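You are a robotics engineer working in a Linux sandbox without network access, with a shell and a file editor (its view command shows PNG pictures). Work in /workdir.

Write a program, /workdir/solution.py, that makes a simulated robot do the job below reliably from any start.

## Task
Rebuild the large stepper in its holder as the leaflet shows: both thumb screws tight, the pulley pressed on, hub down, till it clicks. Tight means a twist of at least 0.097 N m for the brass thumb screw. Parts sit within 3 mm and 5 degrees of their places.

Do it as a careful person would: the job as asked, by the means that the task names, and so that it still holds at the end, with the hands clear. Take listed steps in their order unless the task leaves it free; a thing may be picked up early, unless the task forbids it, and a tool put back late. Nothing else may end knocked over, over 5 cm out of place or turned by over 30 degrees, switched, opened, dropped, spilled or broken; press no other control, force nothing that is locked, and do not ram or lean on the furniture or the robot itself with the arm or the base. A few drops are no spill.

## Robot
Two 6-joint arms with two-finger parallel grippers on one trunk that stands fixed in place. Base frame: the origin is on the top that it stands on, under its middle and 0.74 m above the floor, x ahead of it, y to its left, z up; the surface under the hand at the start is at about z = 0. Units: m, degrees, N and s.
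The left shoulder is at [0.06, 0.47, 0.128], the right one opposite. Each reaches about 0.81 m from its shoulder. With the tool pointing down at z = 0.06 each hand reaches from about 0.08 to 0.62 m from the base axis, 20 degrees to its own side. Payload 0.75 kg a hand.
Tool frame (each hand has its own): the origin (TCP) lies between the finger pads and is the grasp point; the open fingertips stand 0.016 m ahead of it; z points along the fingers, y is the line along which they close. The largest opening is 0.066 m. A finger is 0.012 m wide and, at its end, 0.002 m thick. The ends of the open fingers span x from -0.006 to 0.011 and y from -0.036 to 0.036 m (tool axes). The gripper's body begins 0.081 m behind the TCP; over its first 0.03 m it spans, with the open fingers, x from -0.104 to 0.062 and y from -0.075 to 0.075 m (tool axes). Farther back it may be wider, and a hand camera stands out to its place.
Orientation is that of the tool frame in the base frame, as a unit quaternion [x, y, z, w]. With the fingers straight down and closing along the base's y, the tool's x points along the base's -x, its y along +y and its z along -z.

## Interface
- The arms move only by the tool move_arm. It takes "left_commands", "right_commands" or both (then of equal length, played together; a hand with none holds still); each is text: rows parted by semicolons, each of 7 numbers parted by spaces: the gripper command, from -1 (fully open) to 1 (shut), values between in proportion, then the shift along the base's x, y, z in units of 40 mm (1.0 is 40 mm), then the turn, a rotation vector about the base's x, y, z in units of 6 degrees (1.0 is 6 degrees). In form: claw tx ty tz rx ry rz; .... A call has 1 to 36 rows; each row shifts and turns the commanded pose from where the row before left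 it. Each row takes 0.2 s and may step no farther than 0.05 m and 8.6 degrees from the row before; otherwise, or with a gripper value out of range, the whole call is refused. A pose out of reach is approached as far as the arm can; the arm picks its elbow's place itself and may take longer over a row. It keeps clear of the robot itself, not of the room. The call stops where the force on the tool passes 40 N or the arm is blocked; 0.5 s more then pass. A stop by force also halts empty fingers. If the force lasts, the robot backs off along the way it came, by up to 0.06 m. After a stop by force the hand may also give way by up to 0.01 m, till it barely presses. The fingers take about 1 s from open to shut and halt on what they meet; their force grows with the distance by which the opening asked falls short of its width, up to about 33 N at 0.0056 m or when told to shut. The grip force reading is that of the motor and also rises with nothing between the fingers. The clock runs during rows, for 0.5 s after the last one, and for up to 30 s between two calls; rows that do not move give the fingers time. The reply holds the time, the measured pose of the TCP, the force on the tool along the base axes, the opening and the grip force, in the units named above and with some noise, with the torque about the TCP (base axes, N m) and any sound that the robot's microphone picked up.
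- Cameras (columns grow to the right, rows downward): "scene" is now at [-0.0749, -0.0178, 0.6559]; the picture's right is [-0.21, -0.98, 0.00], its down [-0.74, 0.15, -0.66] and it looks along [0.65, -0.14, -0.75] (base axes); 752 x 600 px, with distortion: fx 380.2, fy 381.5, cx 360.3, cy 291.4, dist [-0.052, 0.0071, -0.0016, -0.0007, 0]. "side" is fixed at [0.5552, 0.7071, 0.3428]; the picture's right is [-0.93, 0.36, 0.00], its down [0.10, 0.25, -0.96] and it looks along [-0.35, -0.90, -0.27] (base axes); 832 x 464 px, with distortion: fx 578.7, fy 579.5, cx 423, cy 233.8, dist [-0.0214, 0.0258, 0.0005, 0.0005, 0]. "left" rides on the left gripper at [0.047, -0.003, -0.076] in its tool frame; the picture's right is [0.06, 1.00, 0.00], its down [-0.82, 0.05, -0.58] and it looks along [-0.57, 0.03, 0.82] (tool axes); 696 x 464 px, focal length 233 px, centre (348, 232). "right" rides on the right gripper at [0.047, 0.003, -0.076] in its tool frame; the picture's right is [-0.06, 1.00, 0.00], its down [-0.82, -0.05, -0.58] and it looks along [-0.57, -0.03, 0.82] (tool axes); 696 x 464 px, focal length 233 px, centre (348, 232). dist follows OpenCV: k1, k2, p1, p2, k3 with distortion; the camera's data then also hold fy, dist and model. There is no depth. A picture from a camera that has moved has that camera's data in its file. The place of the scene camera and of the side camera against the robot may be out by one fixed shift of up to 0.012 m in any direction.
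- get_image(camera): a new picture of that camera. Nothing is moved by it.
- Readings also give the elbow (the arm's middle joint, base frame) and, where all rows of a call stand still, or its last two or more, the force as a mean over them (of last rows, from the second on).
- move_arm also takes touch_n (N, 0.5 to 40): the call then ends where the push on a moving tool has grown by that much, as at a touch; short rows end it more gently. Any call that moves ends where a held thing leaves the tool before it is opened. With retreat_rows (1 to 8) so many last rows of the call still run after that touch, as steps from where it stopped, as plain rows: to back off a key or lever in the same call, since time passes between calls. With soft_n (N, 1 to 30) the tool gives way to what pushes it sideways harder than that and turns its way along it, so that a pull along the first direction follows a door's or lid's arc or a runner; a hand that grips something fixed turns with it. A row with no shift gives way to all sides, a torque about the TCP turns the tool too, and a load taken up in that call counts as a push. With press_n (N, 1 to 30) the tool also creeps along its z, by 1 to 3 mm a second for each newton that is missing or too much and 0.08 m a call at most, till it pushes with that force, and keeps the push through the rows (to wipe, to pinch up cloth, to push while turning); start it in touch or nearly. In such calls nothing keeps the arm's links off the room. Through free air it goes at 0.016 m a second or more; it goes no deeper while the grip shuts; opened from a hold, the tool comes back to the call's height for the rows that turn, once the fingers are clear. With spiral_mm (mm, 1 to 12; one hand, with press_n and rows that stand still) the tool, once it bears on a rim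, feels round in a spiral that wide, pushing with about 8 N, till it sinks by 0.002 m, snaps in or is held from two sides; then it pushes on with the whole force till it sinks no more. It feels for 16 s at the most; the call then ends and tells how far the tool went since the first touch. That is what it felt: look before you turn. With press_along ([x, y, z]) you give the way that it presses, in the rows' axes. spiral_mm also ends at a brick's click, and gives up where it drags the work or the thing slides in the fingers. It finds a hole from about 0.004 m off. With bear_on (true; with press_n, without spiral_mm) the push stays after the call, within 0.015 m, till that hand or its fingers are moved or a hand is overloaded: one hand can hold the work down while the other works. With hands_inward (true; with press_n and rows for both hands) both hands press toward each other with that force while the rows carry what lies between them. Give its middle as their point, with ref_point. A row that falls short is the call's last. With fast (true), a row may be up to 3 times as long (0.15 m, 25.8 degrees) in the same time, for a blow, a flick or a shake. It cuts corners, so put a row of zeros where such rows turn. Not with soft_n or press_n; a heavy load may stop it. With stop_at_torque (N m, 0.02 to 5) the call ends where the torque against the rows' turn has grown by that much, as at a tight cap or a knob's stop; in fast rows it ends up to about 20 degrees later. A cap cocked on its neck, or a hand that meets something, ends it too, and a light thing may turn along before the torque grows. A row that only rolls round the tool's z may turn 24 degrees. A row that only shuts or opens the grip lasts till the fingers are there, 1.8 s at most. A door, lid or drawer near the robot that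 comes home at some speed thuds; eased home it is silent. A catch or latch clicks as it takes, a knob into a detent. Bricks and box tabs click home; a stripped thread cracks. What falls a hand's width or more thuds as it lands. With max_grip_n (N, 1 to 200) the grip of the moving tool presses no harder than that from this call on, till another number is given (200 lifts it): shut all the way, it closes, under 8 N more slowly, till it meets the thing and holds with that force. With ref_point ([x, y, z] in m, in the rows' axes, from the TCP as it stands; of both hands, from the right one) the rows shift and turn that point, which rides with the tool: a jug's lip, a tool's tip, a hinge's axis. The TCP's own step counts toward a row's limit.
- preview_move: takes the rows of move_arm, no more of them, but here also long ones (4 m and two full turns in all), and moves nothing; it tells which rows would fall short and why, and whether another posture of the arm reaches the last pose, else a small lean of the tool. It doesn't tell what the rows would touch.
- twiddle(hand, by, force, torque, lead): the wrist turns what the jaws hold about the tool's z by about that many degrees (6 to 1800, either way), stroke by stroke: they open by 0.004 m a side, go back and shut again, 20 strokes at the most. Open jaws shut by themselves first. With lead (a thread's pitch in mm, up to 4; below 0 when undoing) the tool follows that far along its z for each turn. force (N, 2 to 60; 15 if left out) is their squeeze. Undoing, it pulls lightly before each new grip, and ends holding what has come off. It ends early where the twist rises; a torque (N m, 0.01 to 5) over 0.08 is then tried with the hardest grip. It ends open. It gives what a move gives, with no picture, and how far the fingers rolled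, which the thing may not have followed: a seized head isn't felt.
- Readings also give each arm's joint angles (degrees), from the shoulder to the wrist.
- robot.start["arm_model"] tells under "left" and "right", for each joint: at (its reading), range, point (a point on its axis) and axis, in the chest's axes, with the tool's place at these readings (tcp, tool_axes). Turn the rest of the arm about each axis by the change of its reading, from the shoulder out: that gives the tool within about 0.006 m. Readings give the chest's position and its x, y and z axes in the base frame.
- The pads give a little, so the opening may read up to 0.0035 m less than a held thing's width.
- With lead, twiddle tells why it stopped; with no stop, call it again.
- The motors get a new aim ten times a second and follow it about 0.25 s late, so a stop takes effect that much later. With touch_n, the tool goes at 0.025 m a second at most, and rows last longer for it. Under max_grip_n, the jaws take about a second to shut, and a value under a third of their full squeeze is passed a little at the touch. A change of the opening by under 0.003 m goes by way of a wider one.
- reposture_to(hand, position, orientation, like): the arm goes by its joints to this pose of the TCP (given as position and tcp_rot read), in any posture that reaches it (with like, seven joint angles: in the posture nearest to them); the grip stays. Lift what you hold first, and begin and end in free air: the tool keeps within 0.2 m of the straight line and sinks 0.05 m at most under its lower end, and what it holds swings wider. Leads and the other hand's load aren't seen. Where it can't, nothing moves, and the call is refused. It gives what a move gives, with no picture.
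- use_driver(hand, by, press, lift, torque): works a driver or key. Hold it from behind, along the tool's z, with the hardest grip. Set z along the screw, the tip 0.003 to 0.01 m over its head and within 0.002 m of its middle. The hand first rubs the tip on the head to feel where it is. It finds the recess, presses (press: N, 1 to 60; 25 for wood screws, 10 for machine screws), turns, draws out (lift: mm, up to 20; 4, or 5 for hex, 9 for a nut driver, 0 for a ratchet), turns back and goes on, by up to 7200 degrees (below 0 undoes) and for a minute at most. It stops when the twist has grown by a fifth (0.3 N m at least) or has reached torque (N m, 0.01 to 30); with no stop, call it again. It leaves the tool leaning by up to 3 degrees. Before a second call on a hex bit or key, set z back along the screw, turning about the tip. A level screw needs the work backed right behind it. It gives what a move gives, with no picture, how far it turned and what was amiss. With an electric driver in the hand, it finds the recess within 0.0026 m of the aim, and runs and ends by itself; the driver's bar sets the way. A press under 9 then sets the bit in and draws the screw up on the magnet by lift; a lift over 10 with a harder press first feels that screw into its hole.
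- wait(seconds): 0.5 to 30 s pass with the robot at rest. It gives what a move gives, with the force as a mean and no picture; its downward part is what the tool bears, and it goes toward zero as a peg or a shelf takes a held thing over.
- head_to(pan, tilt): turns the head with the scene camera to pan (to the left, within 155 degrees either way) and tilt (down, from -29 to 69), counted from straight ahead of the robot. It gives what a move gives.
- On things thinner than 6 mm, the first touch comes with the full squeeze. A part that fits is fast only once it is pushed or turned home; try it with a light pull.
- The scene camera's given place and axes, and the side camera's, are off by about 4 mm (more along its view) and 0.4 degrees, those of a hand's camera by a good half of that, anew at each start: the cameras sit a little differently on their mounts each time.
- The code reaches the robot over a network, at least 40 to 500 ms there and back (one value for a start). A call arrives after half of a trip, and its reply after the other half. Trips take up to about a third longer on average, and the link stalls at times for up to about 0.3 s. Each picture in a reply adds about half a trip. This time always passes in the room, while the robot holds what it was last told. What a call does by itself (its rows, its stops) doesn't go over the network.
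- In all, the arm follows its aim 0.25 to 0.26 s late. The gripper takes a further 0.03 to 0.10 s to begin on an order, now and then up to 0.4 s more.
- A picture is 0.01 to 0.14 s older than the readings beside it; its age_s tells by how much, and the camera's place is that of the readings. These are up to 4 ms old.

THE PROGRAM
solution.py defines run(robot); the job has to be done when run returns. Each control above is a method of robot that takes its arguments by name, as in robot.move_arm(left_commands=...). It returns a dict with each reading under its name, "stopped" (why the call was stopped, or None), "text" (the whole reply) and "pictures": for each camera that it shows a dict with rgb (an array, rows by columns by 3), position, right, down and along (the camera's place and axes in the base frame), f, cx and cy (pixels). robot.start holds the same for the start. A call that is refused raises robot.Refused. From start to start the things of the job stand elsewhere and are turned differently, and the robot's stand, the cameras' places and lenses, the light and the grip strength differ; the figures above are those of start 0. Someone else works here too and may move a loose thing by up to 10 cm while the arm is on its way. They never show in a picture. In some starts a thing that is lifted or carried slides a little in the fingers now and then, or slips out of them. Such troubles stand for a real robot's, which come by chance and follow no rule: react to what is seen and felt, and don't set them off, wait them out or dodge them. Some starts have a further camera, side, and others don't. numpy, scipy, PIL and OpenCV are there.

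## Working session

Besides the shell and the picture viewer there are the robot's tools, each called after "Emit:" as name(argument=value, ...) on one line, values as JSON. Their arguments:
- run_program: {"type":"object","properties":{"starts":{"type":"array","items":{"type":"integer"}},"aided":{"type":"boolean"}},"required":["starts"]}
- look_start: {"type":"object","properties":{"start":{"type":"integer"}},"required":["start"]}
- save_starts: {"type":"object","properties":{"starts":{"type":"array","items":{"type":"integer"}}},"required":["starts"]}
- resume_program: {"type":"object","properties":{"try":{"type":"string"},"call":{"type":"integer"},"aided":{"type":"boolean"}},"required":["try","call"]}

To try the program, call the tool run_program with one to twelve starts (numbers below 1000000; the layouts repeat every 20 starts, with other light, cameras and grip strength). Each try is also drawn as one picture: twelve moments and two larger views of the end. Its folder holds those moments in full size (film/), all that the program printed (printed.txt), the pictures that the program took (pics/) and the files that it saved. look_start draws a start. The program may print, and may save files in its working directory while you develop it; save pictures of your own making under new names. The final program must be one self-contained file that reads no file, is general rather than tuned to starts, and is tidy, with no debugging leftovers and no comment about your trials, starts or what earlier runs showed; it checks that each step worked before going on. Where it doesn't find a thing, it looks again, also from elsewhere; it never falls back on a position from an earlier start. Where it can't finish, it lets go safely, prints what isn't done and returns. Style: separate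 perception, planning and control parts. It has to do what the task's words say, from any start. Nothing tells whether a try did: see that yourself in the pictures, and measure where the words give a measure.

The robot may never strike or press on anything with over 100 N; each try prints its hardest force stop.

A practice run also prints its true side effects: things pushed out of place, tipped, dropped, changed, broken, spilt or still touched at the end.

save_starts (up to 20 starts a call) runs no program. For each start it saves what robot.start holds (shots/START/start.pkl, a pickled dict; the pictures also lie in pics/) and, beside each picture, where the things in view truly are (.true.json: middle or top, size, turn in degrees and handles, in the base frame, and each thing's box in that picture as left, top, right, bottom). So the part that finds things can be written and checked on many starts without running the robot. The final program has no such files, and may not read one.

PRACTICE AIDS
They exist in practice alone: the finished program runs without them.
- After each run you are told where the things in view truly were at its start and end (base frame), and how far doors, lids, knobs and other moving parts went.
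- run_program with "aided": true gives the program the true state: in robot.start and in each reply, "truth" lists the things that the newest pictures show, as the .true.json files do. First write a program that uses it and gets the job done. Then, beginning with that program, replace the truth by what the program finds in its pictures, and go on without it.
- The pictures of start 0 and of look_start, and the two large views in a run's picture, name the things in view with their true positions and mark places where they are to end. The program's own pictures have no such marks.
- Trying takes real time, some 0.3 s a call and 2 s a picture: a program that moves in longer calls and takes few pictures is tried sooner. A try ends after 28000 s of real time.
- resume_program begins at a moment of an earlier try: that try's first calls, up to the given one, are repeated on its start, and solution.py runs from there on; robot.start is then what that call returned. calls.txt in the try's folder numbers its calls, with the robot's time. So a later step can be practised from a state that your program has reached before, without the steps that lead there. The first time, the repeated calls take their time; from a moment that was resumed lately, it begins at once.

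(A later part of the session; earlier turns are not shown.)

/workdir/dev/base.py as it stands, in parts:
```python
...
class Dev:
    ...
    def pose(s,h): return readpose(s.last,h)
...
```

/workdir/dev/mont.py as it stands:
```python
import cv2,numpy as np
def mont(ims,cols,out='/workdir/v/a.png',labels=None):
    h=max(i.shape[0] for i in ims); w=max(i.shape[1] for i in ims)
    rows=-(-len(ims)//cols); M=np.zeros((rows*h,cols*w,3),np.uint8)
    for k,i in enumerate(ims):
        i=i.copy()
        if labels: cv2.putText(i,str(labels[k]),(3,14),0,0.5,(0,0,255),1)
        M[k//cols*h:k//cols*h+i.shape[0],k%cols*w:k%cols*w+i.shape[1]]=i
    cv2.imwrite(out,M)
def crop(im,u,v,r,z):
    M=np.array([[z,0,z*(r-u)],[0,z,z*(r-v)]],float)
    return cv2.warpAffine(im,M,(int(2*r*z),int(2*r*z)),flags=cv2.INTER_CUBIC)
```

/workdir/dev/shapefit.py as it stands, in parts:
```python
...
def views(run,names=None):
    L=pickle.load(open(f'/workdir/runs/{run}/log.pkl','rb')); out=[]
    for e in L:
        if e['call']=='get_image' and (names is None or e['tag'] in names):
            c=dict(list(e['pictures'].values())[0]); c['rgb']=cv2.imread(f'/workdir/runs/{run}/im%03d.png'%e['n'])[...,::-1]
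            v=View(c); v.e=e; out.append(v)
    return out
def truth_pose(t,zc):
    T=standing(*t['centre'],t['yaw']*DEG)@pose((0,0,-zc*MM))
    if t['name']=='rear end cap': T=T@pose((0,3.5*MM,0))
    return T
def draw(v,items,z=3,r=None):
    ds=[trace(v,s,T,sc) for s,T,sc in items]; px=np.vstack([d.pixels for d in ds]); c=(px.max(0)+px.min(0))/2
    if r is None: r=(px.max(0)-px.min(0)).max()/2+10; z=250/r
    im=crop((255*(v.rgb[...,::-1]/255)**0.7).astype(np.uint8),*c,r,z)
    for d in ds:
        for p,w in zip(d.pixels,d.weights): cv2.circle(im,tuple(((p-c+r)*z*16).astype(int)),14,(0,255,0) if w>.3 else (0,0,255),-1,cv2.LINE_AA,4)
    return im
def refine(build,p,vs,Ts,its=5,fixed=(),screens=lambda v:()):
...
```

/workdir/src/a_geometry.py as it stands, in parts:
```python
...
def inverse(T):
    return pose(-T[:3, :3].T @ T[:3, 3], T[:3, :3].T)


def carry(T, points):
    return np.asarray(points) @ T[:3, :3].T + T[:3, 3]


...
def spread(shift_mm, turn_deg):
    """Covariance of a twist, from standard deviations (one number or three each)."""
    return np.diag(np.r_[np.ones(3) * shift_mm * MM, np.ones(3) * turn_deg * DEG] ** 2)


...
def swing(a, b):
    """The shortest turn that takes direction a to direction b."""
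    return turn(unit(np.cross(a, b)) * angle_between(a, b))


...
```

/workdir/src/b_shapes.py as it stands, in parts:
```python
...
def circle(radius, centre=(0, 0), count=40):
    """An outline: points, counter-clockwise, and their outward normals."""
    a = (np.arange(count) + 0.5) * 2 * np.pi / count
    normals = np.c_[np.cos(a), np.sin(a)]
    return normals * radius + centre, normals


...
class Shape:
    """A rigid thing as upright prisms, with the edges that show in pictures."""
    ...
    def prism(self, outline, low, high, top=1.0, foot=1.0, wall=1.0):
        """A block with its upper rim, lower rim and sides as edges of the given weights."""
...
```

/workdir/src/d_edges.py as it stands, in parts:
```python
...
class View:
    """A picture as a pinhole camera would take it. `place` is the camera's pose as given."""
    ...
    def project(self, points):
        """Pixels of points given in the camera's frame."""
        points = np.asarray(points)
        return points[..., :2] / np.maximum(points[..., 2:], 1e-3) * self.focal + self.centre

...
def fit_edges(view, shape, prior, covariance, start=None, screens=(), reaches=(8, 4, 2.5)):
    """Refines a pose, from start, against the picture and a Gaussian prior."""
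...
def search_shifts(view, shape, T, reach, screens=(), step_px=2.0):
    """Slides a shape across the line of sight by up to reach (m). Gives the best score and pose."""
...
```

View /workdir/start0/pics/000_scene.png

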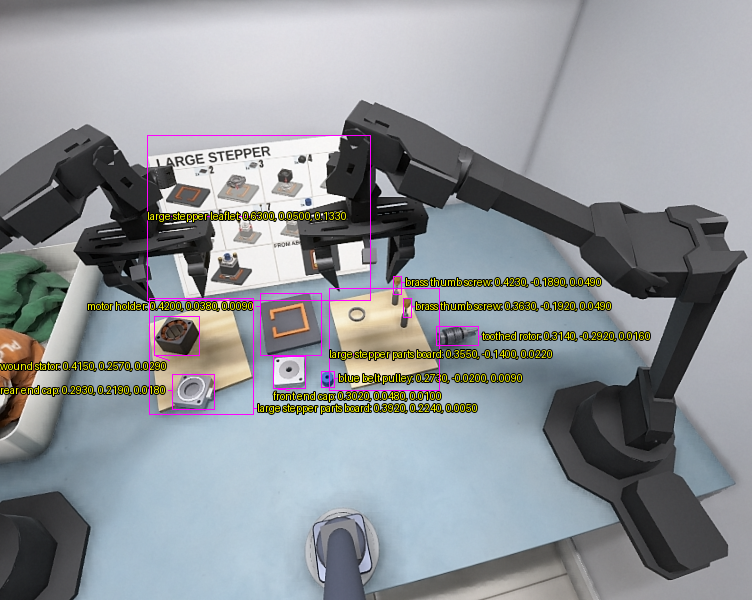

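View /workdir/start0/pics/000_side.png

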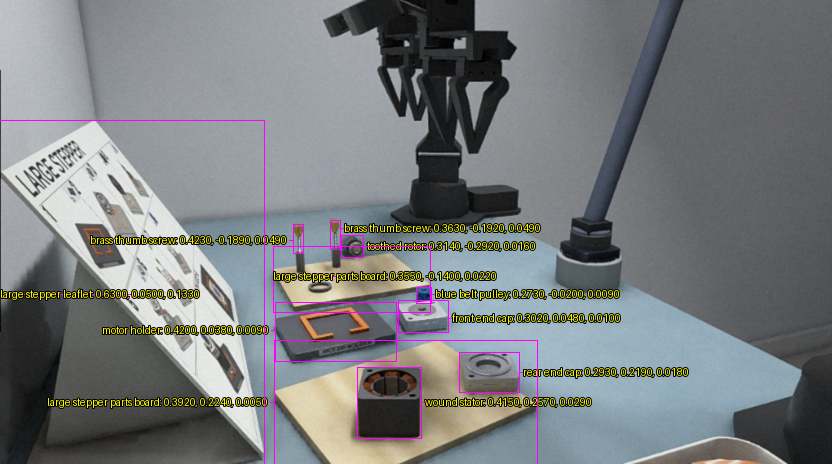

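```bash
cd /workdir; ls shots/0 shots/0/pics; cat shots/0/pics/*scene.true.json; cat runs/003_start17/solution.py; cat runs/005_start9/solution.py
```

```text
shots/0:
pics
start.pkl

shots/0/pics:
000_left.json
000_left.png
000_left.true.json
000_right.json
000_right.png
000_right.true.json
000_scene.json
000_scene.png
000_scene.true.json
000_side.json
000_side.png
000_side.true.json
{"time_s": 0.0, "things": [{"name": "motor holder", "centre": [0.42, 0.038, 0.009], "size": [0.13, 0.11, 0.017], "yaw": -176.0, "tilt": 0, "foot_top_z": [0.0, 0.017], "box": [260, 293, 321, 355]}, {"name": "rear end cap", "centre": [0.293, 0.219, 0.018], "size": [0.056, 0.063, 0.018], "yaw": -18.0, "tilt": 0, "foot_top_z": [0.009, 0.028], "box": [172, 374, 214, 409]}, {"name": "wound stator", "centre": [0.415, 0.257, 0.029], "size": [0.056, 0.056, 0.04], "yaw": 68.0, "tilt": 0, "foot_top_z": [0.009, 0.049], "box": [154, 316, 199, 355]}, {"name": "toothed rotor", "centre": [0.314, -0.292, 0.016], "size": [0.032, 0.032, 0.085], "yaw": 3.0, "tilt": 90, "foot_top_z": [-0.006, 0.038], "box": [436, 326, 478, 345]}, {"name": "front end cap", "centre": [0.302, 0.048, 0.01], "size": [0.056, 0.056, 0.02], "yaw": -6.0, "tilt": 0, "foot_top_z": [0.0, 0.02], "box": [273, 356, 305, 388]}, {"name": "brass thumb screw", "centre": [0.423, -0.189, 0.049], "size": [0.015, 0.015, 0.079], "yaw": -87.0, "tilt": 0, "foot_top_z": [0.009, 0.088], "box": [393, 276, 401, 294]}, {"name": "brass thumb screw", "centre": [0.363, -0.192, 0.049], "size": [0.015, 0.015, 0.079], "yaw": -87.0, "tilt": 0, "foot_top_z": [0.009, 0.088], "box": [403, 298, 411, 317]}, {"name": "blue belt pulley", "centre": [0.273, -0.02, 0.009], "size": [0.022, 0.022, 0.019], "yaw": -55.0, "tilt": 0, "foot_top_z": [0.0, 0.019], "box": [321, 371,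 334, 387]}, {"name": "large stepper parts board", "centre": [0.392, 0.224, 0.005], "size": [0.17, 0.21, 0.009], "yaw": -77.0, "tilt": 0, "foot_top_z": [0.0, 0.009], "box": [149, 298, 253, 414]}, {"name": "large stepper parts board", "centre": [0.355, -0.14, 0.022], "size": [0.17, 0.21, 0.043], "yaw": -87.0, "tilt": 0, "foot_top_z": [0.0, 0.043], "box": [329, 288, 439, 390]}, {"name": "large stepper leaflet", "centre": [0.63, 0.05, 0.133], "size": [0.42, 0.193, 0.265], "yaw": -90.0, "tilt": 0, "foot_top_z": [0.0, 0.265], "box": [147, 135, 370, 300]}]}import sys; sys.path.insert(0,'/workdir/dev')
from base import *
def run(robot):
    d=Dev(robot)
    try:
        d.go('right',([0.2,-0.33,0.22],down(0)))
        def views(h,name,lst,top=None,c=None):
            t=d.truth[name]; top=t['foot_top_z'][1]
            for yaw,tilt,off,up in lst:
                c=np.array(d.truth[name]['centre'])
                R=down(yaw,tilt); f=np.array([np.cos(np.radians(yaw)),np.sin(np.radians(yaw)),0])
                p=c+f*off; p[2]=up
                p0,R0=d.cmd[h]
                hi=max(0.13,p0[2],p[2])
                d.go(h,([*p0[:2],hi],R0),([*p[:2],hi],R),(p,R))
                d.pic(h,name)
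        views('left','rear end cap',[(0,0,0.02,0.055),(-70,0,0.02,0.055),(80,0,0.01,0.055),(-20,35,0.0,0.06),(60,35,0.0,0.06),(-100,35,0,0.06)])
        views('left','wound stator',[(0,0,0.02,0.085),(-70,0,0.02,0.085),(-20,35,0.0,0.085),(-100,35,0,0.085)])
        views('left','motor holder',[(0,0,0.0,0.06),(-70,0,0.0,0.06),(70,0,0.0,0.08),(-20,35,0.0,0.06),(-90,35,0,0.06)])
        views('left','front end cap',[(-40,0,0.0,0.125),(-100,0,0.01,0.055),(-110,35,0.0,0.06),(120,35,0,0.06)])
        views('left','toothed rotor',[(-20,0,0.0,0.125),(-70,35,0.0,0.12),(-100,35,-0.03,0.10),(-100,50,-0.045,0.085)])
        d.go('left',([0.25,0.15,0.2],down(-50,0)),([0.2,0.33,0.22],down(0)))
        views('right','blue belt pulley',[(0,0,0.02,0.05),(70,0,0.0,0.05),(30,35,0.0,0.05),(30,55,-0.01,0.055)])
        views('right','brass thumb screw',[(90,0,0.0,0.125),(90,35,0.0,0.125),(60,45,-0.035,0.10),(90,55,-0.04,0.08)])
    finally: d.save()
import sys; sys.path.insert(0,'/workdir/dev')
from base import *
def run(robot):
    d=Dev(robot); H='motor holder'; h='left'; k=d.k[h]
    def show(t,r=None):
        r=d.last; print(t,'%.1f'%r['t'],(k.solve(d.pose(h))-k.solve(d.cmd[h]))/DEG,np.round((d.pose(h)[:3,3]-d.cmd[h][:3,3])*1e3,1),r[h+'_contact_force'])
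    try:
        c=np.array(d.truth[H]['centre']); c[2]=0
        d.goj('right',down([0.3,-0.35,0.22],20))
        T=down(c+[0,0,.08],-30); d.goj(h,T); show('arr')
        for i in range(10): d.call('wait',seconds=.5); show('wait')
        for i in range(6): d.pic(h,H)
        for i in range(6): d.go(h,still=2); show('zero')
        q=k.solve(T); rng=np.random.default_rng(0); amp=np.array([.5,1.3,.7,.5,.5,.5])*DEG
        for i in range(10):
            q1=q+rng.normal(0,.5,6)*DEG
            d.go(h,*[k.forward(q1+amp*a) for a in (2,2,-1.6,-1.6,1.25,1.25,-1,-1,.8,.8,-.6,-.6,.4,.4,0)]); show('dith')
        d.grip[h]=1; d.go(h,down(c+[0,0,.045],-30),still=5); show('low'); d.pic(h,H)
        r=d.go(h,down(c+[0,0,.015],-30),step=.002,touch_n=3); print(r['text'][:300]); show('touch'); d.pic(h,H)
        for i in range(8):
            d.go(h,pose([0,0,-.004])@d.cmd[h],still=2); show('press'); 
            if i%2: d.pic(h,H)
        d.go(h,down(c+[0,0,.04],-30),still=2); show('up'); d.pic(h,H)
        r=d.go(h,still=15,press_n=5); print(r['text'][:300],r['text'][-300:]); show('press_n'); d.pic(h,H)
        r=d.go(h,still=1); show('after')
        d.go(h,pose([0,0,.03])@d.cmd[h],still=2); show('up'); d.pic(h,H)
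        for g in (.75,.5,0,-.5,-1): d.grip[h]=g; r=d.go(h,still=1); print(g,r['left_opening'],r['left_grasp_force'],r['t']); d.pic(h,'fingers')
    finally: d.save()
```

```bash
cd /workdir/dev; cat > /tmp/m.py <<'E'
import sys; sys.path.insert(0,'/workdir/dev')
from shapefit import *
vs=views('003_start17',['toothed rotor','blue belt pulley','brass thumb screw'])
ims=[]
for v in vs:
    t=[t for t in v.e['truth'] if t['name']==v.e['tag']]
    if not t: continue
    b=t[0]['box']; u,w=(b[0]+b[2])/2,(b[1]+b[3])/2; r=max(b[2]-b[0],b[3]-b[1])/2+15
    ims.append(crop((255*(v.rgb[...,::-1]/255)**0.7).astype(np.uint8),u,w,r,200/r)); print(v.e['n'],t[0])
mont(ims,4)
E
python3 /tmp/m.py; ls ../v; ls ../runs/002_start0/pics | head -80
```

```text
a.png
b.png
scenes0.png
scenes1.png
scenes2.png
scenes3.png
scenes4.png
000_left.json
000_left.png
000_right.json
000_right.png
000_scene.json
000_scene.png
000_side.json
000_side.png
003_left.json
003_left.png
006_left.json
006_left.png
008_left.json
008_left.png
031_left.json
031_left.png
034_left.json
034_left.png
036_left.json
036_left.png
038_left.json
038_left.png
041_right.json
041_right.png
043_right.json
043_right.pngTraceback (most recent call last):
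  File "/tmp/m.py", line 8, in <module>
    b=t[0]['box']; u,w=(b[0]+b[2])/2,(b[1]+b[3])/2; r=max(b[2]-b[0],b[3]-b[1])/2+15
      ~~~~^^^^^^^
KeyError: 'box'
```

```bash
cd /workdir/dev; cat > /tmp/m.py <<'E'
import sys; sys.path.insert(0,'/workdir/dev')
from shapefit import *
vs=views('003_start17',['toothed rotor','blue belt pulley','brass thumb screw'])
ims=[];lab=[]
for v in vs:
    t=[t for t in v.e['truth'] if t['name']==v.e['tag']]
    if not t: continue
    P=carry(inverse(v.place),t[0]['centre']); u,w=v.project(P); r=max(t[0]['size'])/P[2]*v.focal*.5+25
    ims.append(crop((255*(v.rgb[...,::-1]/255)**0.7).astype(np.uint8),u,w,r,200/r)); print(v.e['n'],t[0]); lab.append(v.e['n'])
mont(ims,4,labels=lab)
E
python3 /tmp/m.py
```

```text
41 {'name': 'toothed rotor', 'centre': [0.299, 0.063, 0.043], 'size': [0.032, 0.032, 0.085], 'yaw': 6.0, 'tilt': 0, 'foot_top_z': [0.0, 0.085]}
43 {'name': 'toothed rotor', 'centre': [0.299, 0.063, 0.043], 'size': [0.032, 0.032, 0.085], 'yaw': 6.0, 'tilt': 0, 'foot_top_z': [0.0, 0.085]}
45 {'name': 'toothed rotor', 'centre': [0.299, 0.063, 0.043], 'size': [0.032, 0.032, 0.085], 'yaw': 6.0, 'tilt': 0, 'foot_top_z': [0.0, 0.085]}
47 {'name': 'toothed rotor', 'centre': [0.299, 0.063, 0.043], 'size': [0.032, 0.032, 0.085], 'yaw': 6.0, 'tilt': 0, 'foot_top_z': [0.0, 0.085]}
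50 {'name': 'blue belt pulley', 'centre': [0.241, -0.287, 0.009], 'size': [0.022, 0.022, 0.019], 'yaw': -160.0, 'tilt': 0, 'foot_top_z': [0.0, 0.019]}
52 {'name': 'blue belt pulley', 'centre': [0.241, -0.287, 0.009], 'size': [0.022, 0.022, 0.019], 'yaw': -160.0, 'tilt': 0, 'foot_top_z': [0.0, 0.019]}
54 {'name': 'blue belt pulley', 'centre': [0.241, -0.287, 0.009], 'size': [0.022, 0.022, 0.019], 'yaw': -160.0, 'tilt': 0, 'foot_top_z': [0.0, 0.019]}
56 {'name': 'blue belt pulley', 'centre': [0.241, -0.287, 0.009], 'size': [0.022, 0.022, 0.019], 'yaw': -160.0, 'tilt': 0, 'foot_top_z': [0.0, 0.019]}
58 {'name': 'brass thumb screw', 'centre': [0.42, -0.182, 0.049], 'size': [0.015, 0.015, 0.079], 'yaw': -90.0, 'tilt': 0, 'foot_top_z': [0.009, 0.088]}
60 {'name': 'brass thumb screw', 'centre': [0.42, -0.182, 0.049], 'size': [0.015, 0.015, 0.079], 'yaw': -90.0, 'tilt': 0, 'foot_top_z': [0.009, 0.088]}
62 {'name': 'brass thumb screw', 'centre': [0.42, -0.182, 0.049], 'size': [0.015, 0.015, 0.079], 'yaw': -90.0, 'tilt': 0, 'foot_top_z': [0.009, 0.088]}
64 {'name': 'brass thumb screw', 'centre': [0.42, -0.182, 0.049], 'size': [0.015, 0.015, 0.079], 'yaw': -90.0, 'tilt': 0, 'foot_top_z': [0.009, 0.088]}
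```

View /workdir/v/a.png

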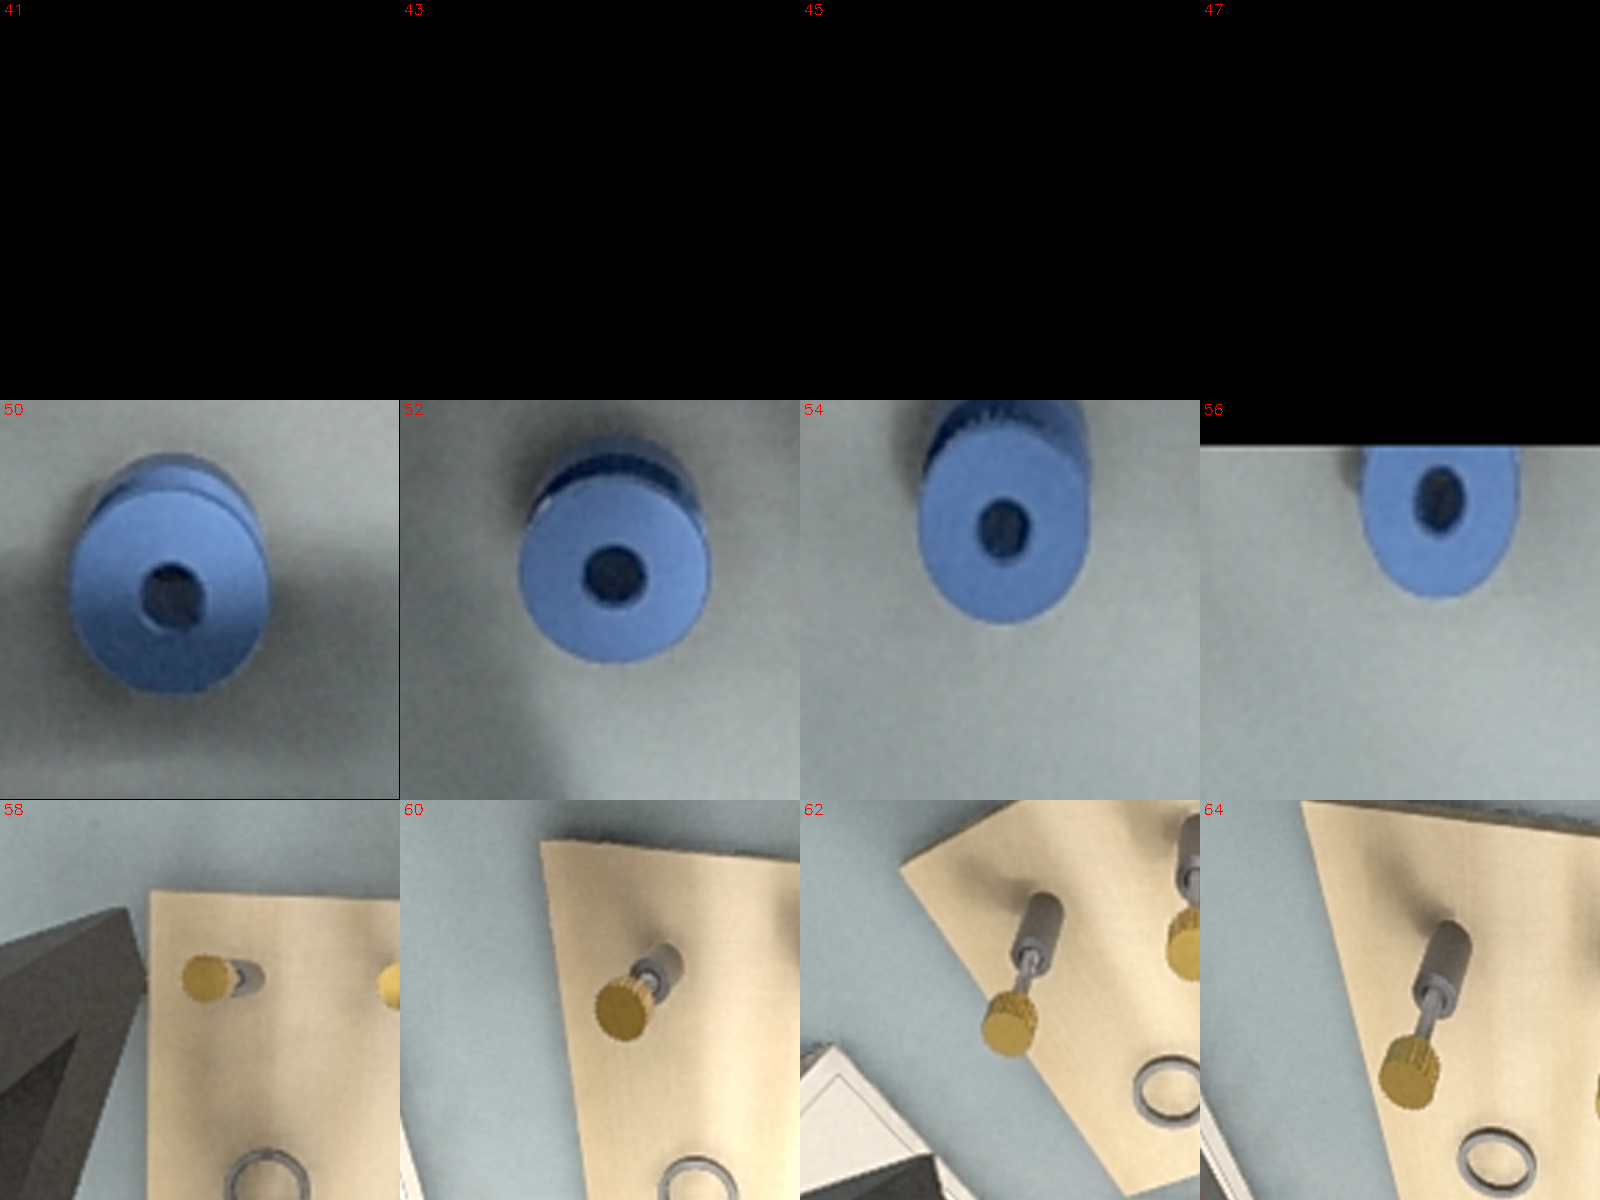

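View /workdir/runs/002_start0/pics/041_right.png

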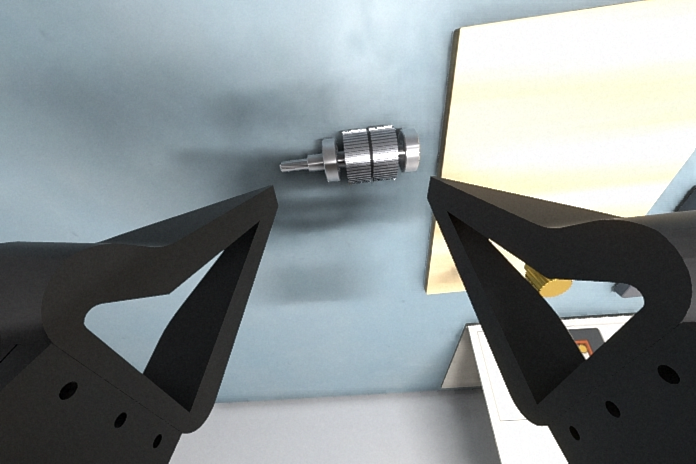

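View /workdir/runs/002_start0/pics/003_left.png

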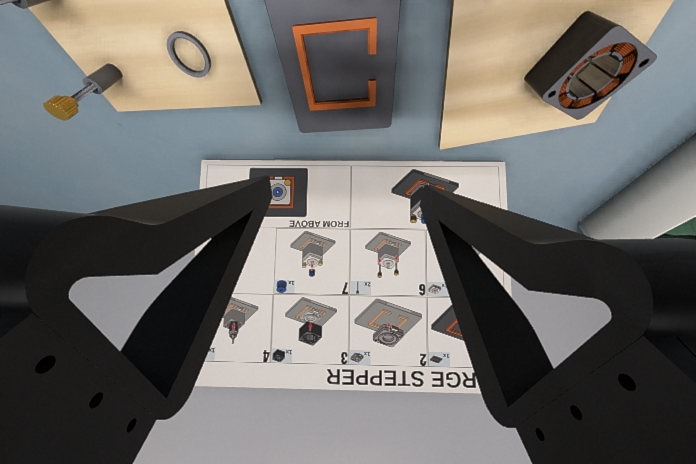

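```bash
cd /workdir/dev; cat > /tmp/m.py <<'E'
import sys; sys.path.insert(0,'/workdir/dev')
from mont import *
ims=[cv2.imread(f'/workdir/runs/002_start0/pics/{n}_right.png') for n in('041','043')]
a=crop(ims[0],350,155,85,4.5)
b=cv2.resize(ims[1],None,fx=1.1,fy=1.1)
c=[cv2.resize(cv2.imread(f'/workdir/runs/003_start17/im0{n}.png'),None,fx=.55,fy=.55) for n in (41,43,45,47)]
mont([a,b,np.vstack([np.hstack(c[:2]),np.hstack(c[2:])])],3)
E
python3 /tmp/m.py
```

```text
(no output)
```

View /workdir/v/a.png

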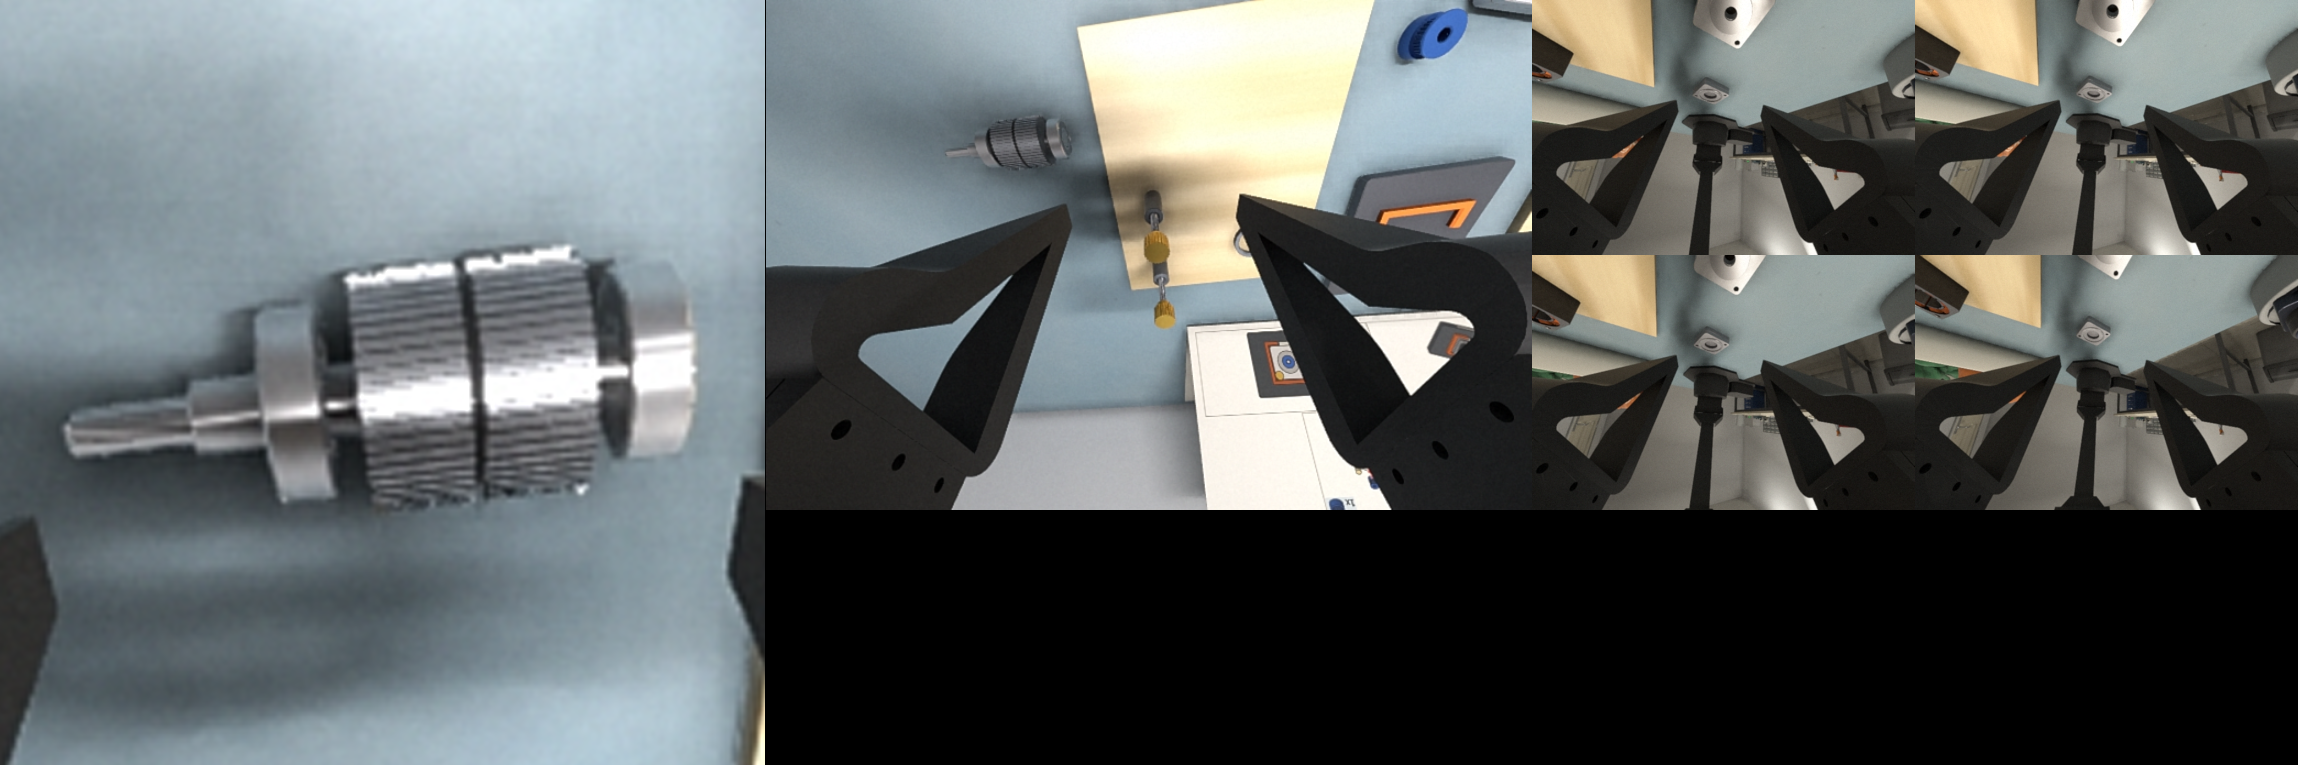

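```bash
cd /workdir/dev; cat > fit3.py <<'E'
from shapefit import *
import json
def pv(run,n):
    c=json.load(open(f'/workdir/runs/{run}/pics/{n}.json')); c['rgb']=cv2.imread(f'/workdir/runs/{run}/pics/{n}.png')[...,::-1]; return View(c)
def rotor(p):
    s=Shape()
    for r,a,b in (('rb','_0','b1'),('R','R0','R1'),('rb','u0','u1'),('rc','u1','c1'),('rs','c1','_L')):
        s.prism(circle(p[r],count=32 if p[r]>6 else 12),p[a],p[b])
    return s
ims=[]
p=dict(rb=13,_0=0,b1=8,R=16,R0=13.3,R1=45.5,u0=50,u1=58,rc=4.8,c1=68,rs=3.2,_L=85)
vs=[pv('002_start0','041_right'),pv('002_start0','043_right')]; Ts=[]
for v,(a,b) in zip(vs,(((419,150),(279,166)),((277,127),(164,139)))):
    O=v.place[:3,3]; P=[O+(d:=v.place[:3,:3]@v.ray(x))*(0.016-O[2])/d[2] for x in(a,b)]; print(np.linalg.norm(P[1]-P[0]))
    k=0.085/np.linalg.norm(P[1]-P[0]); P=[O+(x-O)*k for x in P]
    T=inverse(v.place)@pose(P[0])@swing(Z,P[1]-P[0]); Ts.append(fit_edges(v,rotor(p),T,spread(5,5)).T)
p=refine(rotor,p,vs,Ts,10,fixed=('R',)); ims+=[draw(v,[(rotor(p),T,())]) for v,T in zip(vs,Ts)]
def pulley(p):
    s=Shape(); s.prism(circle(p['_R']),p['f1'],p['_H'],foot=.3,wall=0); s.rim(circle(p['rb'],count=20),p['_H'],1,dark=True)
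    s.prism(circle(p['rt']),p['h1'],p['f1'],top=0,foot=.3,wall=.5); s.prism(circle(p['rh']),0,p['h1'])
    return s
p=dict(_R=11,_H=19,f1=17.8,rb=3.4,rt=9,h1=8,rh=10.5)
def init(v,name,zc,s):
    t=[t for t in v.e['truth'] if t['name']==name][0]; T0=inverse(v.place)@truth_pose(t,zc)
    sc,T1=search_shifts(v,s,T0,0.025); return fit_edges(v,s,T0,spread(10,3),T1).T
vs=views('003_start17',['blue belt pulley'])[:3]; Ts=[init(v,'blue belt pulley',9.5,pulley(p)) for v in vs]
v=pv('002_start0','043_right'); O=v.place[:3,3]; d=v.place[:3,:3]@v.ray((617,31)); T=inverse(v.place)@pose(O+d*(0.019-O[2])/d[2]-Z*.019)
vs.append(v); Ts.append(fit_edges(v,pulley(p),T,spread(10,3)).T)
p=refine(pulley,p,vs,Ts,10); ims+=[draw(v,[(pulley(p),T,())]) for v,T in zip(vs,Ts)]
def screw(p):
    s=Shape(); s.prism(circle(p['R'],count=24),p['h0'],p['_H']); s.prism(circle(p['r'],count=12),p['s1'],p['h0'],top=0,foot=0)
    s.prism(circle(p['rs'],count=24),0,p['s1'])
    return s
p=dict(R=7.3,h0=65,_H=79,r=2,s1=34,rs=6)
vs=views('003_start17',['brass thumb screw'])[1:]; Ts=[]
def hand(v,top,foot):
    O=v.place[:3,3]; d=v.place[:3,:3]@v.ray(top); A=O+d*(0.088-O[2])/d[2]; d=v.place[:3,:3]@v.ray(foot); B=O+d*(0.009-O[2])/d[2]
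    T=inverse(v.place)@pose(A)@swing(Z,A-B)@pose(-Z*.079); return fit_edges(v,screw(p),T,spread(10,5)).T
for v in vs:
    t=[t for t in v.e['truth'] if t['name']=='brass thumb screw'][0]; P=carry(inverse(v.place),t['centre']); u=v.project(P); r=.079/P[2]*v.focal*.5+25
    top,foot={60:((222,212),(260,165)),62:((209,230),(243,112)),64:((209,279),(246,140))}[v.e['n']]
    Ts.append(hand(v,u+(np.array(top)-200)*r/200,u+(np.array(foot)-200)*r/200))
v=pv('002_start0','003_left'); vs.append(v); Ts.append(hand(v,(57,108),(114,73)))
p=refine(screw,p,vs,Ts,10); ims+=[draw(v,[(screw(p),T,())]) for v,T in zip(vs,Ts)]
mont([cv2.resize(i,(400,400)) for i in ims],5)
E
python3 fit3.py
```

```text
0.0884730592749745
0.08956938721623119
{'rb': 12.63, '_0': 0.0, 'b1': 8.11, 'R': 16.0, 'R0': 13.5, 'R1': 44.15, 'u0': 49.5, 'u1': 57.15, 'rc': 5.12, 'c1': 67.58, 'rs': 3.17, '_L': 85.0} [0.84 0.78]
{'_R': 11.0, '_H': 19.0, 'f1': 18.66, 'rb': 3.44, 'rt': 9.61, 'h1': 9.53, 'rh': 11.18} [0.75 0.66 0.82 0.82]
{'R': 7.37, 'h0': 65.0, '_H': 79.0, 'r': 2.59, 's1': 33.22, 'rs': 6.91} [0.93 0.84 0.83 0.85]
```

View /workdir/v/a.png

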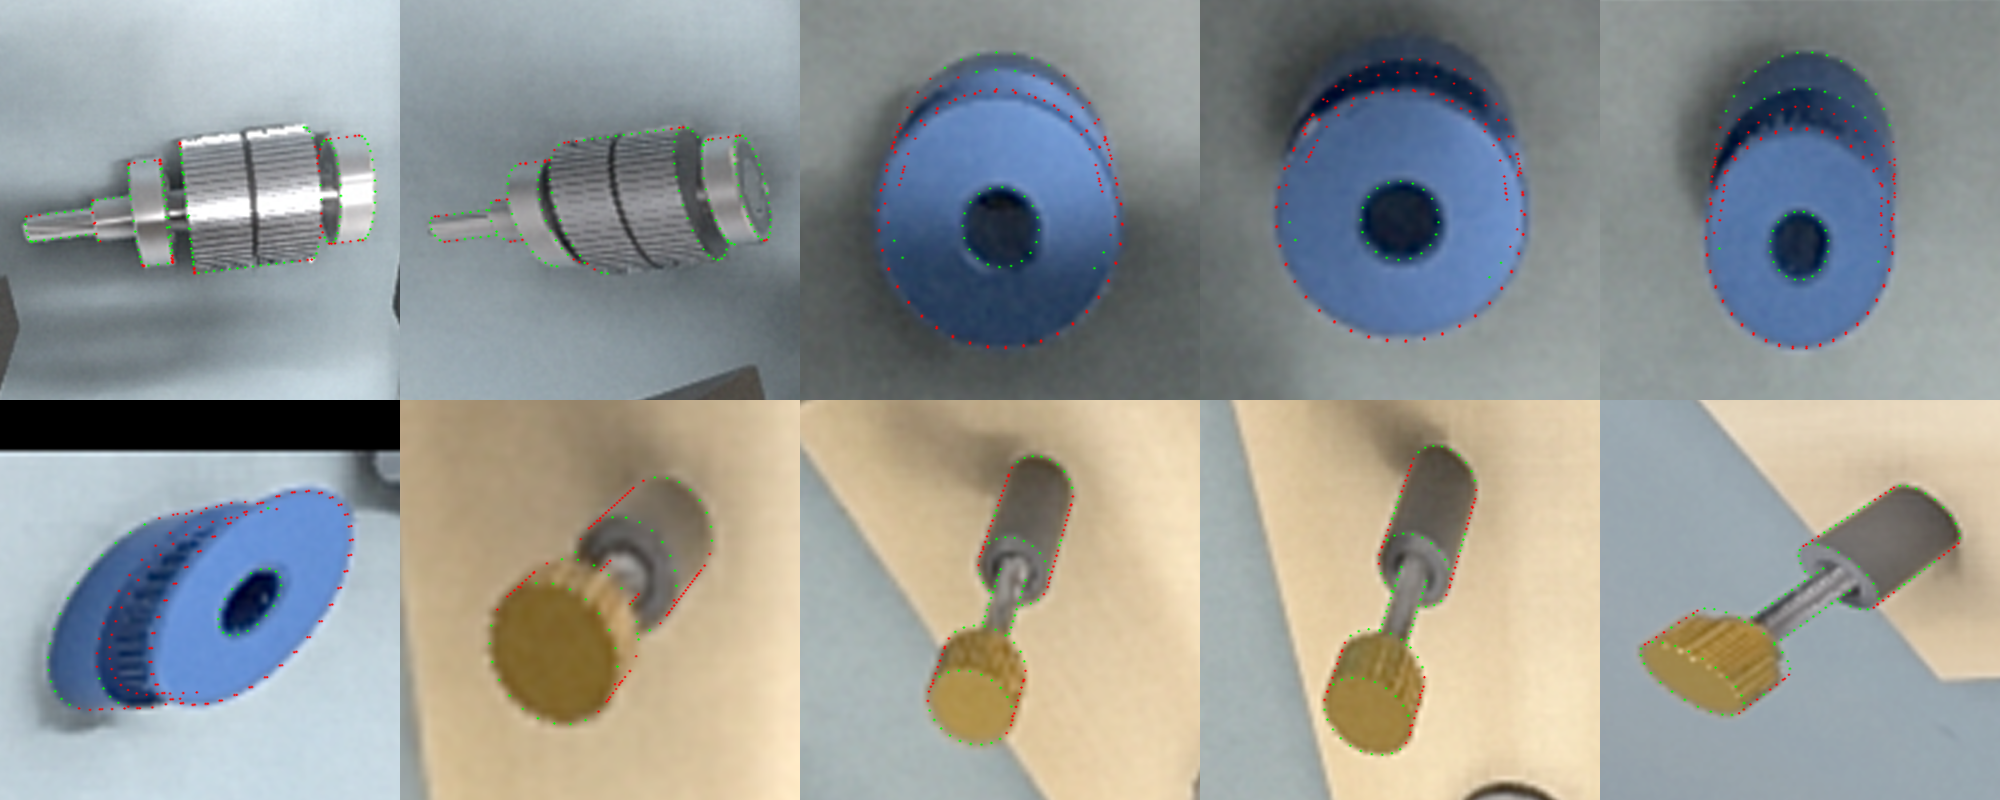

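```bash
cd /workdir/dev; cat ../runs/004_start10/solution.py | head -50; cat ramp2.py; df -h /workdir | tail -1; du -sh ../runs/*; head -60 ../runs/005_start9/printed.txt
```

```text
import sys; sys.path.insert(0,'/workdir/dev')
from base import *
def run(robot):
    d=Dev(robot); H='motor holder'
    try:
        c=np.array(d.truth[H]['centre']); c[2]=0
        d.goj('right',down([0.3,-0.35,0.22],20))
        rng=np.random.default_rng(len(str(c[0])))
        for h,sg in (('left',-1),('right',1)):
            n=0
            while n<16:
                yaw=sg*50+rng.uniform(-110,110); tilt=rng.uniform(-10,40); z=rng.uniform(.12,.24)
                T=down([0,0,0],yaw,tilt)@turn(X*rng.uniform(-20,20)*DEG)
                ray=T[:3,:3]@unit([-0.3+rng.uniform(-.15,.15),rng.uniform(-.5,.5),1]); cam=T[:3,:3]@[.047,0,-.076]
                T[:3,3]=c+ray*(z+cam[2])/ray[2]-cam
                q=d.k[h].solve(T)/DEG
                if not(q[2]>30 and q[1]>-10 and 25<q[4]<120 and abs(q[5])<165 and abs(q[3])<60) or carry(T,[-.104,0,-.08])[0]>.53 or T[0,3]>.46: continue
                n+=1; d.goj(h,T); d.pic(h,H)
            if h=='left':
                T=down(c+[0,0,.11],-30); d.goj(h,T); d.pic(h,H); q=d.k[h].solve(T)
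                for j in range(6):
                    st=[.3,.4,.5,.5,.5,.5][j]
                    for a in (1,2,3,4,3,2,1,0,-1,-2,-3,-4,-3,-2,-1,0):
                        d.go(h,d.k[h].forward(q+np.eye(6)[j]*a*st*DEG),tag=('ramp',j,a))
                        if a%2==0: d.pic(h,H)
                d.goj(h,down([0.3,0.3,0.22],-20))
    finally: d.save()
from base import *
for run in ('004_start13',):
    L=pickle.load(open(f'/workdir/runs/{run}/log.pkl','rb')); k=Linkage(L[0]['arm_model']['left'],np.array([0,0,.128]))
    R=[e for e in L if isinstance(e['tag'],tuple)]
    q0=k.solve(R[-1]['cmd']['left'])/DEG
    Q=np.array([np.array(e['left_joint angles'])[[0,1,3,4,5,6]]*[-1,1,1,-1,1,-1]-np.round(q0,1) for e in R])
    for j in range(6):
        print('j',j,' | '.join(' '.join('%.0f'%(10*x) for x in Q[16*i:16*i+16,j]) for i in range(6)))
    print('pos-fk',np.array([(k.forward((q+np.round(q0,1))*DEG)[:3,3]-e['left_position'])*1e3 for q,e in zip(Q,R)]).std(0))
    # drift between move reply and picture
    M=None;D=[]
    for a,b in zip(L,L[1:]):
        if b['call']=='get_image' and 'left' in b['pictures']:
            c=b['pictures']['left']; C=pose(c['position'],Rotation.from_matrix(np.array([c['right'],c['down'],c['along']]).T).as_matrix())
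            m=inverse(readpose(a,'left'))@C; D.append(to_twist(m)/np.r_[[MM]*3,[DEG]*3])
    D=np.array(D); print(D[:16].mean(0),D[:16].std(0),D[17:].mean(0),D[17:].std(0))
    print([round(b['t']-a['t'],1) for a,b in zip(R,R[1:])][:10])
    print(np.array([e['left_contact_force'] for e in R[16:48]]).T)
/dev/vda        252G  1.8G   80G   3% /
8.8M	../runs/002_start0
33M	../runs/003_start17
81M	../runs/004_start10
71M	../runs/004_start13
23M	../runs/005_start9
arr 4.3 [ 0.39 -1.09  0.58 -0.79  0.02  0.19] [-0.4  1.9  6.9] [0.7, -1.5, 2.0]
wait 5.7 [ 0.38 -0.94  0.56 -0.87 -0.02  0.08] [-0.6  1.6  5.7] [-0.3, 0.5, 1.7]
wait 7.0 [ 0.37 -0.96  0.65 -0.87 -0.09  0.19] [-0.7  1.7  5.4] [-0.3, 0.4, 2.5]
wait 8.4 [ 0.4  -0.82  0.51 -0.85  0.06  0.21] [-0.5  1.9  4.8] [-1.0, 0.2, 0.7]
wait 9.7 [ 0.39 -0.82  0.57 -0.85  0.    0.2 ] [-0.6  1.9  4.5] [0.1, 1.0, 1.0]
wait 11.2 [ 0.39 -0.84  0.65 -0.85 -0.05  0.2 ] [-0.7  2.   4.3] [-0.2, 1.0, 1.5]
wait 12.5 [ 0.32 -0.8   0.62 -0.76 -0.    0.12] [-1.   1.9  4. ] [-0.6, 1.1, 2.1]
wait 13.8 [ 0.32 -0.82  0.7  -0.76 -0.06  0.12] [-1.1  2.   3.8] [0.5, 0.7, 1.4]
wait 15.2 [ 0.31 -0.82  0.75 -0.76 -0.1   0.11] [-1.2  2.   3.6] [0.0, 1.3, 1.8]
wait 16.6 [ 0.31 -0.86  0.79 -0.76 -0.11  0.1 ] [-1.3  2.1  3.7] [-1.0, 1.9, 1.5]
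wait 17.9 [ 0.33 -0.78  0.7  -0.84  0.    0.15] [-1.3  2.1  3.5] [0.1, 1.0, 1.9]
zero 22.3 [ 0.31 -0.81  0.88 -0.84 -0.16  0.13] [-1.6  2.2  2.8] [-0.7, 1.3, 1.7]
zero 23.6 [ 0.31 -0.8   0.89 -0.84 -0.17  0.13] [-1.6  2.2  2.7] [-0.4, 1.2, 1.6]
zero 24.8 [ 0.33 -0.74  0.81 -0.91 -0.06  0.16] [-1.7  2.2  2.6] [-0.8, 1.5, 0.4]
zero 26.0 [ 0.34 -0.75  0.86 -0.91 -0.1   0.17] [-1.7  2.3  2.4] [-0.5, 1.9, 0.6]
zero 27.3 [ 0.34 -0.75  0.87 -0.91 -0.12  0.17] [-1.7  2.3  2.3] [-1.6, 0.7, 1.9]
zero 28.6 [ 0.34 -0.68  0.76 -0.91 -0.07  0.31] [-1.5  2.1  2.3] [-0.8, 0.9, 1.2]
dith 32.8 [ 0.11 -0.51  1.68 -0.84 -0.75  0.54] [-4.2  2.6 -4. ] [-0.7, 1.6, -1.0]
dith 37.0 [ 0.23 -1.02  2.01 -0.58 -0.43  0.29] [-3.8  5.5 -1. ] [-4.9, 6.8, -1.0]
dith 41.3 [ 0.12 -0.24  1.21 -0.6  -0.62  0.26] [-2.5  1.9 -4. ] [-0.3, 0.4, 0.5]
dith 45.8 [ 0.38 -0.2   1.4  -0.89 -0.16  0.72] [-3.   4.8 -5.3] [-1.0, 1.8, -1.5]
dith 50.0 [ 0.4  -0.15  0.94 -0.83  0.05  0.65] [-1.9  3.9 -3.5] [-4.4, 6.4, -2.0]
dith 54.3 [ 0.59 -0.13  0.83 -0.64 -0.18  0.83] [ 0.8  4.3 -3.1] [1.8, -1.4, 0.0]
dith 58.6 [ 0.27 -0.65  1.97 -0.51 -0.4   0.47] [-3.5  6.2 -4.3] [-1.9, 4.2, -2.4]
dith 63.1 [ 0.21 -0.52  1.7  -0.68 -0.3   0.23] [-4.   4.8 -3.9] [-3.0, 4.4, -0.6]
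dith 67.3 [ 0.57 -0.57  1.95 -0.69 -0.43  0.85] [-1.8  7.1 -4.6] [-0.6, 2.0, -0.9]
dith 71.6 [ 0.39 -0.34  1.07 -0.83 -0.34  0.55] [-1.3  3.1 -2.4] [1.3, -0.7, 0.2]
low 73.7 [ 0.03 -1.54  1.55 -0.49 -0.7   0.19] [-2.9  1.7  6.1] [0.0, 1.3, 3.1]
STOP stopped in row 14 (left hand): the force on the tool changed by as much as was asked; the commanded pose now lies on the row's line, as far along as the tool got
t: 77.9
left_position: [0.3579, 0.0472, 0.028]
left_tcp_rot: [0.259, 0.966, -0.007, 0.001]
left_contact_force: [1.1, -0.7, -1.0]
left_wrist_torque: [-0.02, -0.1, 0.03]
left_opening: 0.0
left_grasp_force: 21.5
left_joint angles: [54.7, 38.2, 0.0, 71.2, 0.5, 70.2, 24.4]
left_elbow: [0.194, 0.2811, 0.3
touch 77.9 [0. 0. 0. 0. 0. 0.] [0. 0. 0.] [1.1, -0.7, -1.0]
press 80.0 [-0.04 -0.2  -0.45  0.04  0.97 -0.06] [-0.6  0.4  4. ] [2.2, -5.1, 4.9]
press 81.4 [-0.03 -0.58 -0.55  0.02  1.29 -0.05] [-0.5  0.3  7.9] [1.4, -3.5, 8.3]
press 83.5 [-0.06 -0.94 -0.7   0.1   1.71 -0.11] [-0.5  0.3 11.9] [-0.1, -1.1, 12.8]
press 84.9 [-0.06 -1.25 -0.94  0.1   2.26 -0.12] [-0.5  0.3 15.8] [-3.3, 2.9, 15.9]
press 87.0 [-0.02 -1.73 -0.87 -0.01  2.44 -0.04] [-0.5  0.3 19.8] [-2.8, 3.8, 18.6]
press 88.5 [-0.04 -2.25 -0.74  0.06  2.57 -0.08] [-0.5  0.4 23.8] [-4.2, 4.7, 22.2]
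press 90.4 [-0.   -2.63 -0.85 -0.04  3.   -0.02] [-0.5  0.4 27.8] [-5.7, 7.9, 28.2]
press 91.9 [ 0.02 -3.21 -0.61 -0.07  3.01  0.01] [-0.5  0.5 31.8] [-5.8, 8.0, 31.9]
up 94.1 [ 0.08 -0.15  0.76 -0.22  0.55  0.42] [-3.2  4.5 -2.4] [-3.8, 6.6, -1.2]
t: 98.5
left_position: [0.3602, 0.046, 0.0278]
left_tcp_rot: [0.261, 0.965, -0.003, 0.0]
left_contact_force: [2.1, -2.3, 5.8]
left_mean force: [0.72, -0.61, 5.25]
left_wrist_torque: [0.02, 0.05, -0.07]
left_opening: 0.0
left_grasp_force: 20.8
left_joint angles: [54.6, 38.9, 0.0, 69.8, 0.2, 71.1, 24. right_joint angles: [26.0, -17.5, 0.0, 109.2, 0.5, 88.1, 5.8]
right_elbow: [0.0301, -0.485, 0.432]
left joints allow a turn about the tool's z of: [200.0, -150.0]
chest position: [0.0001, -0.0, 0.1278]
```

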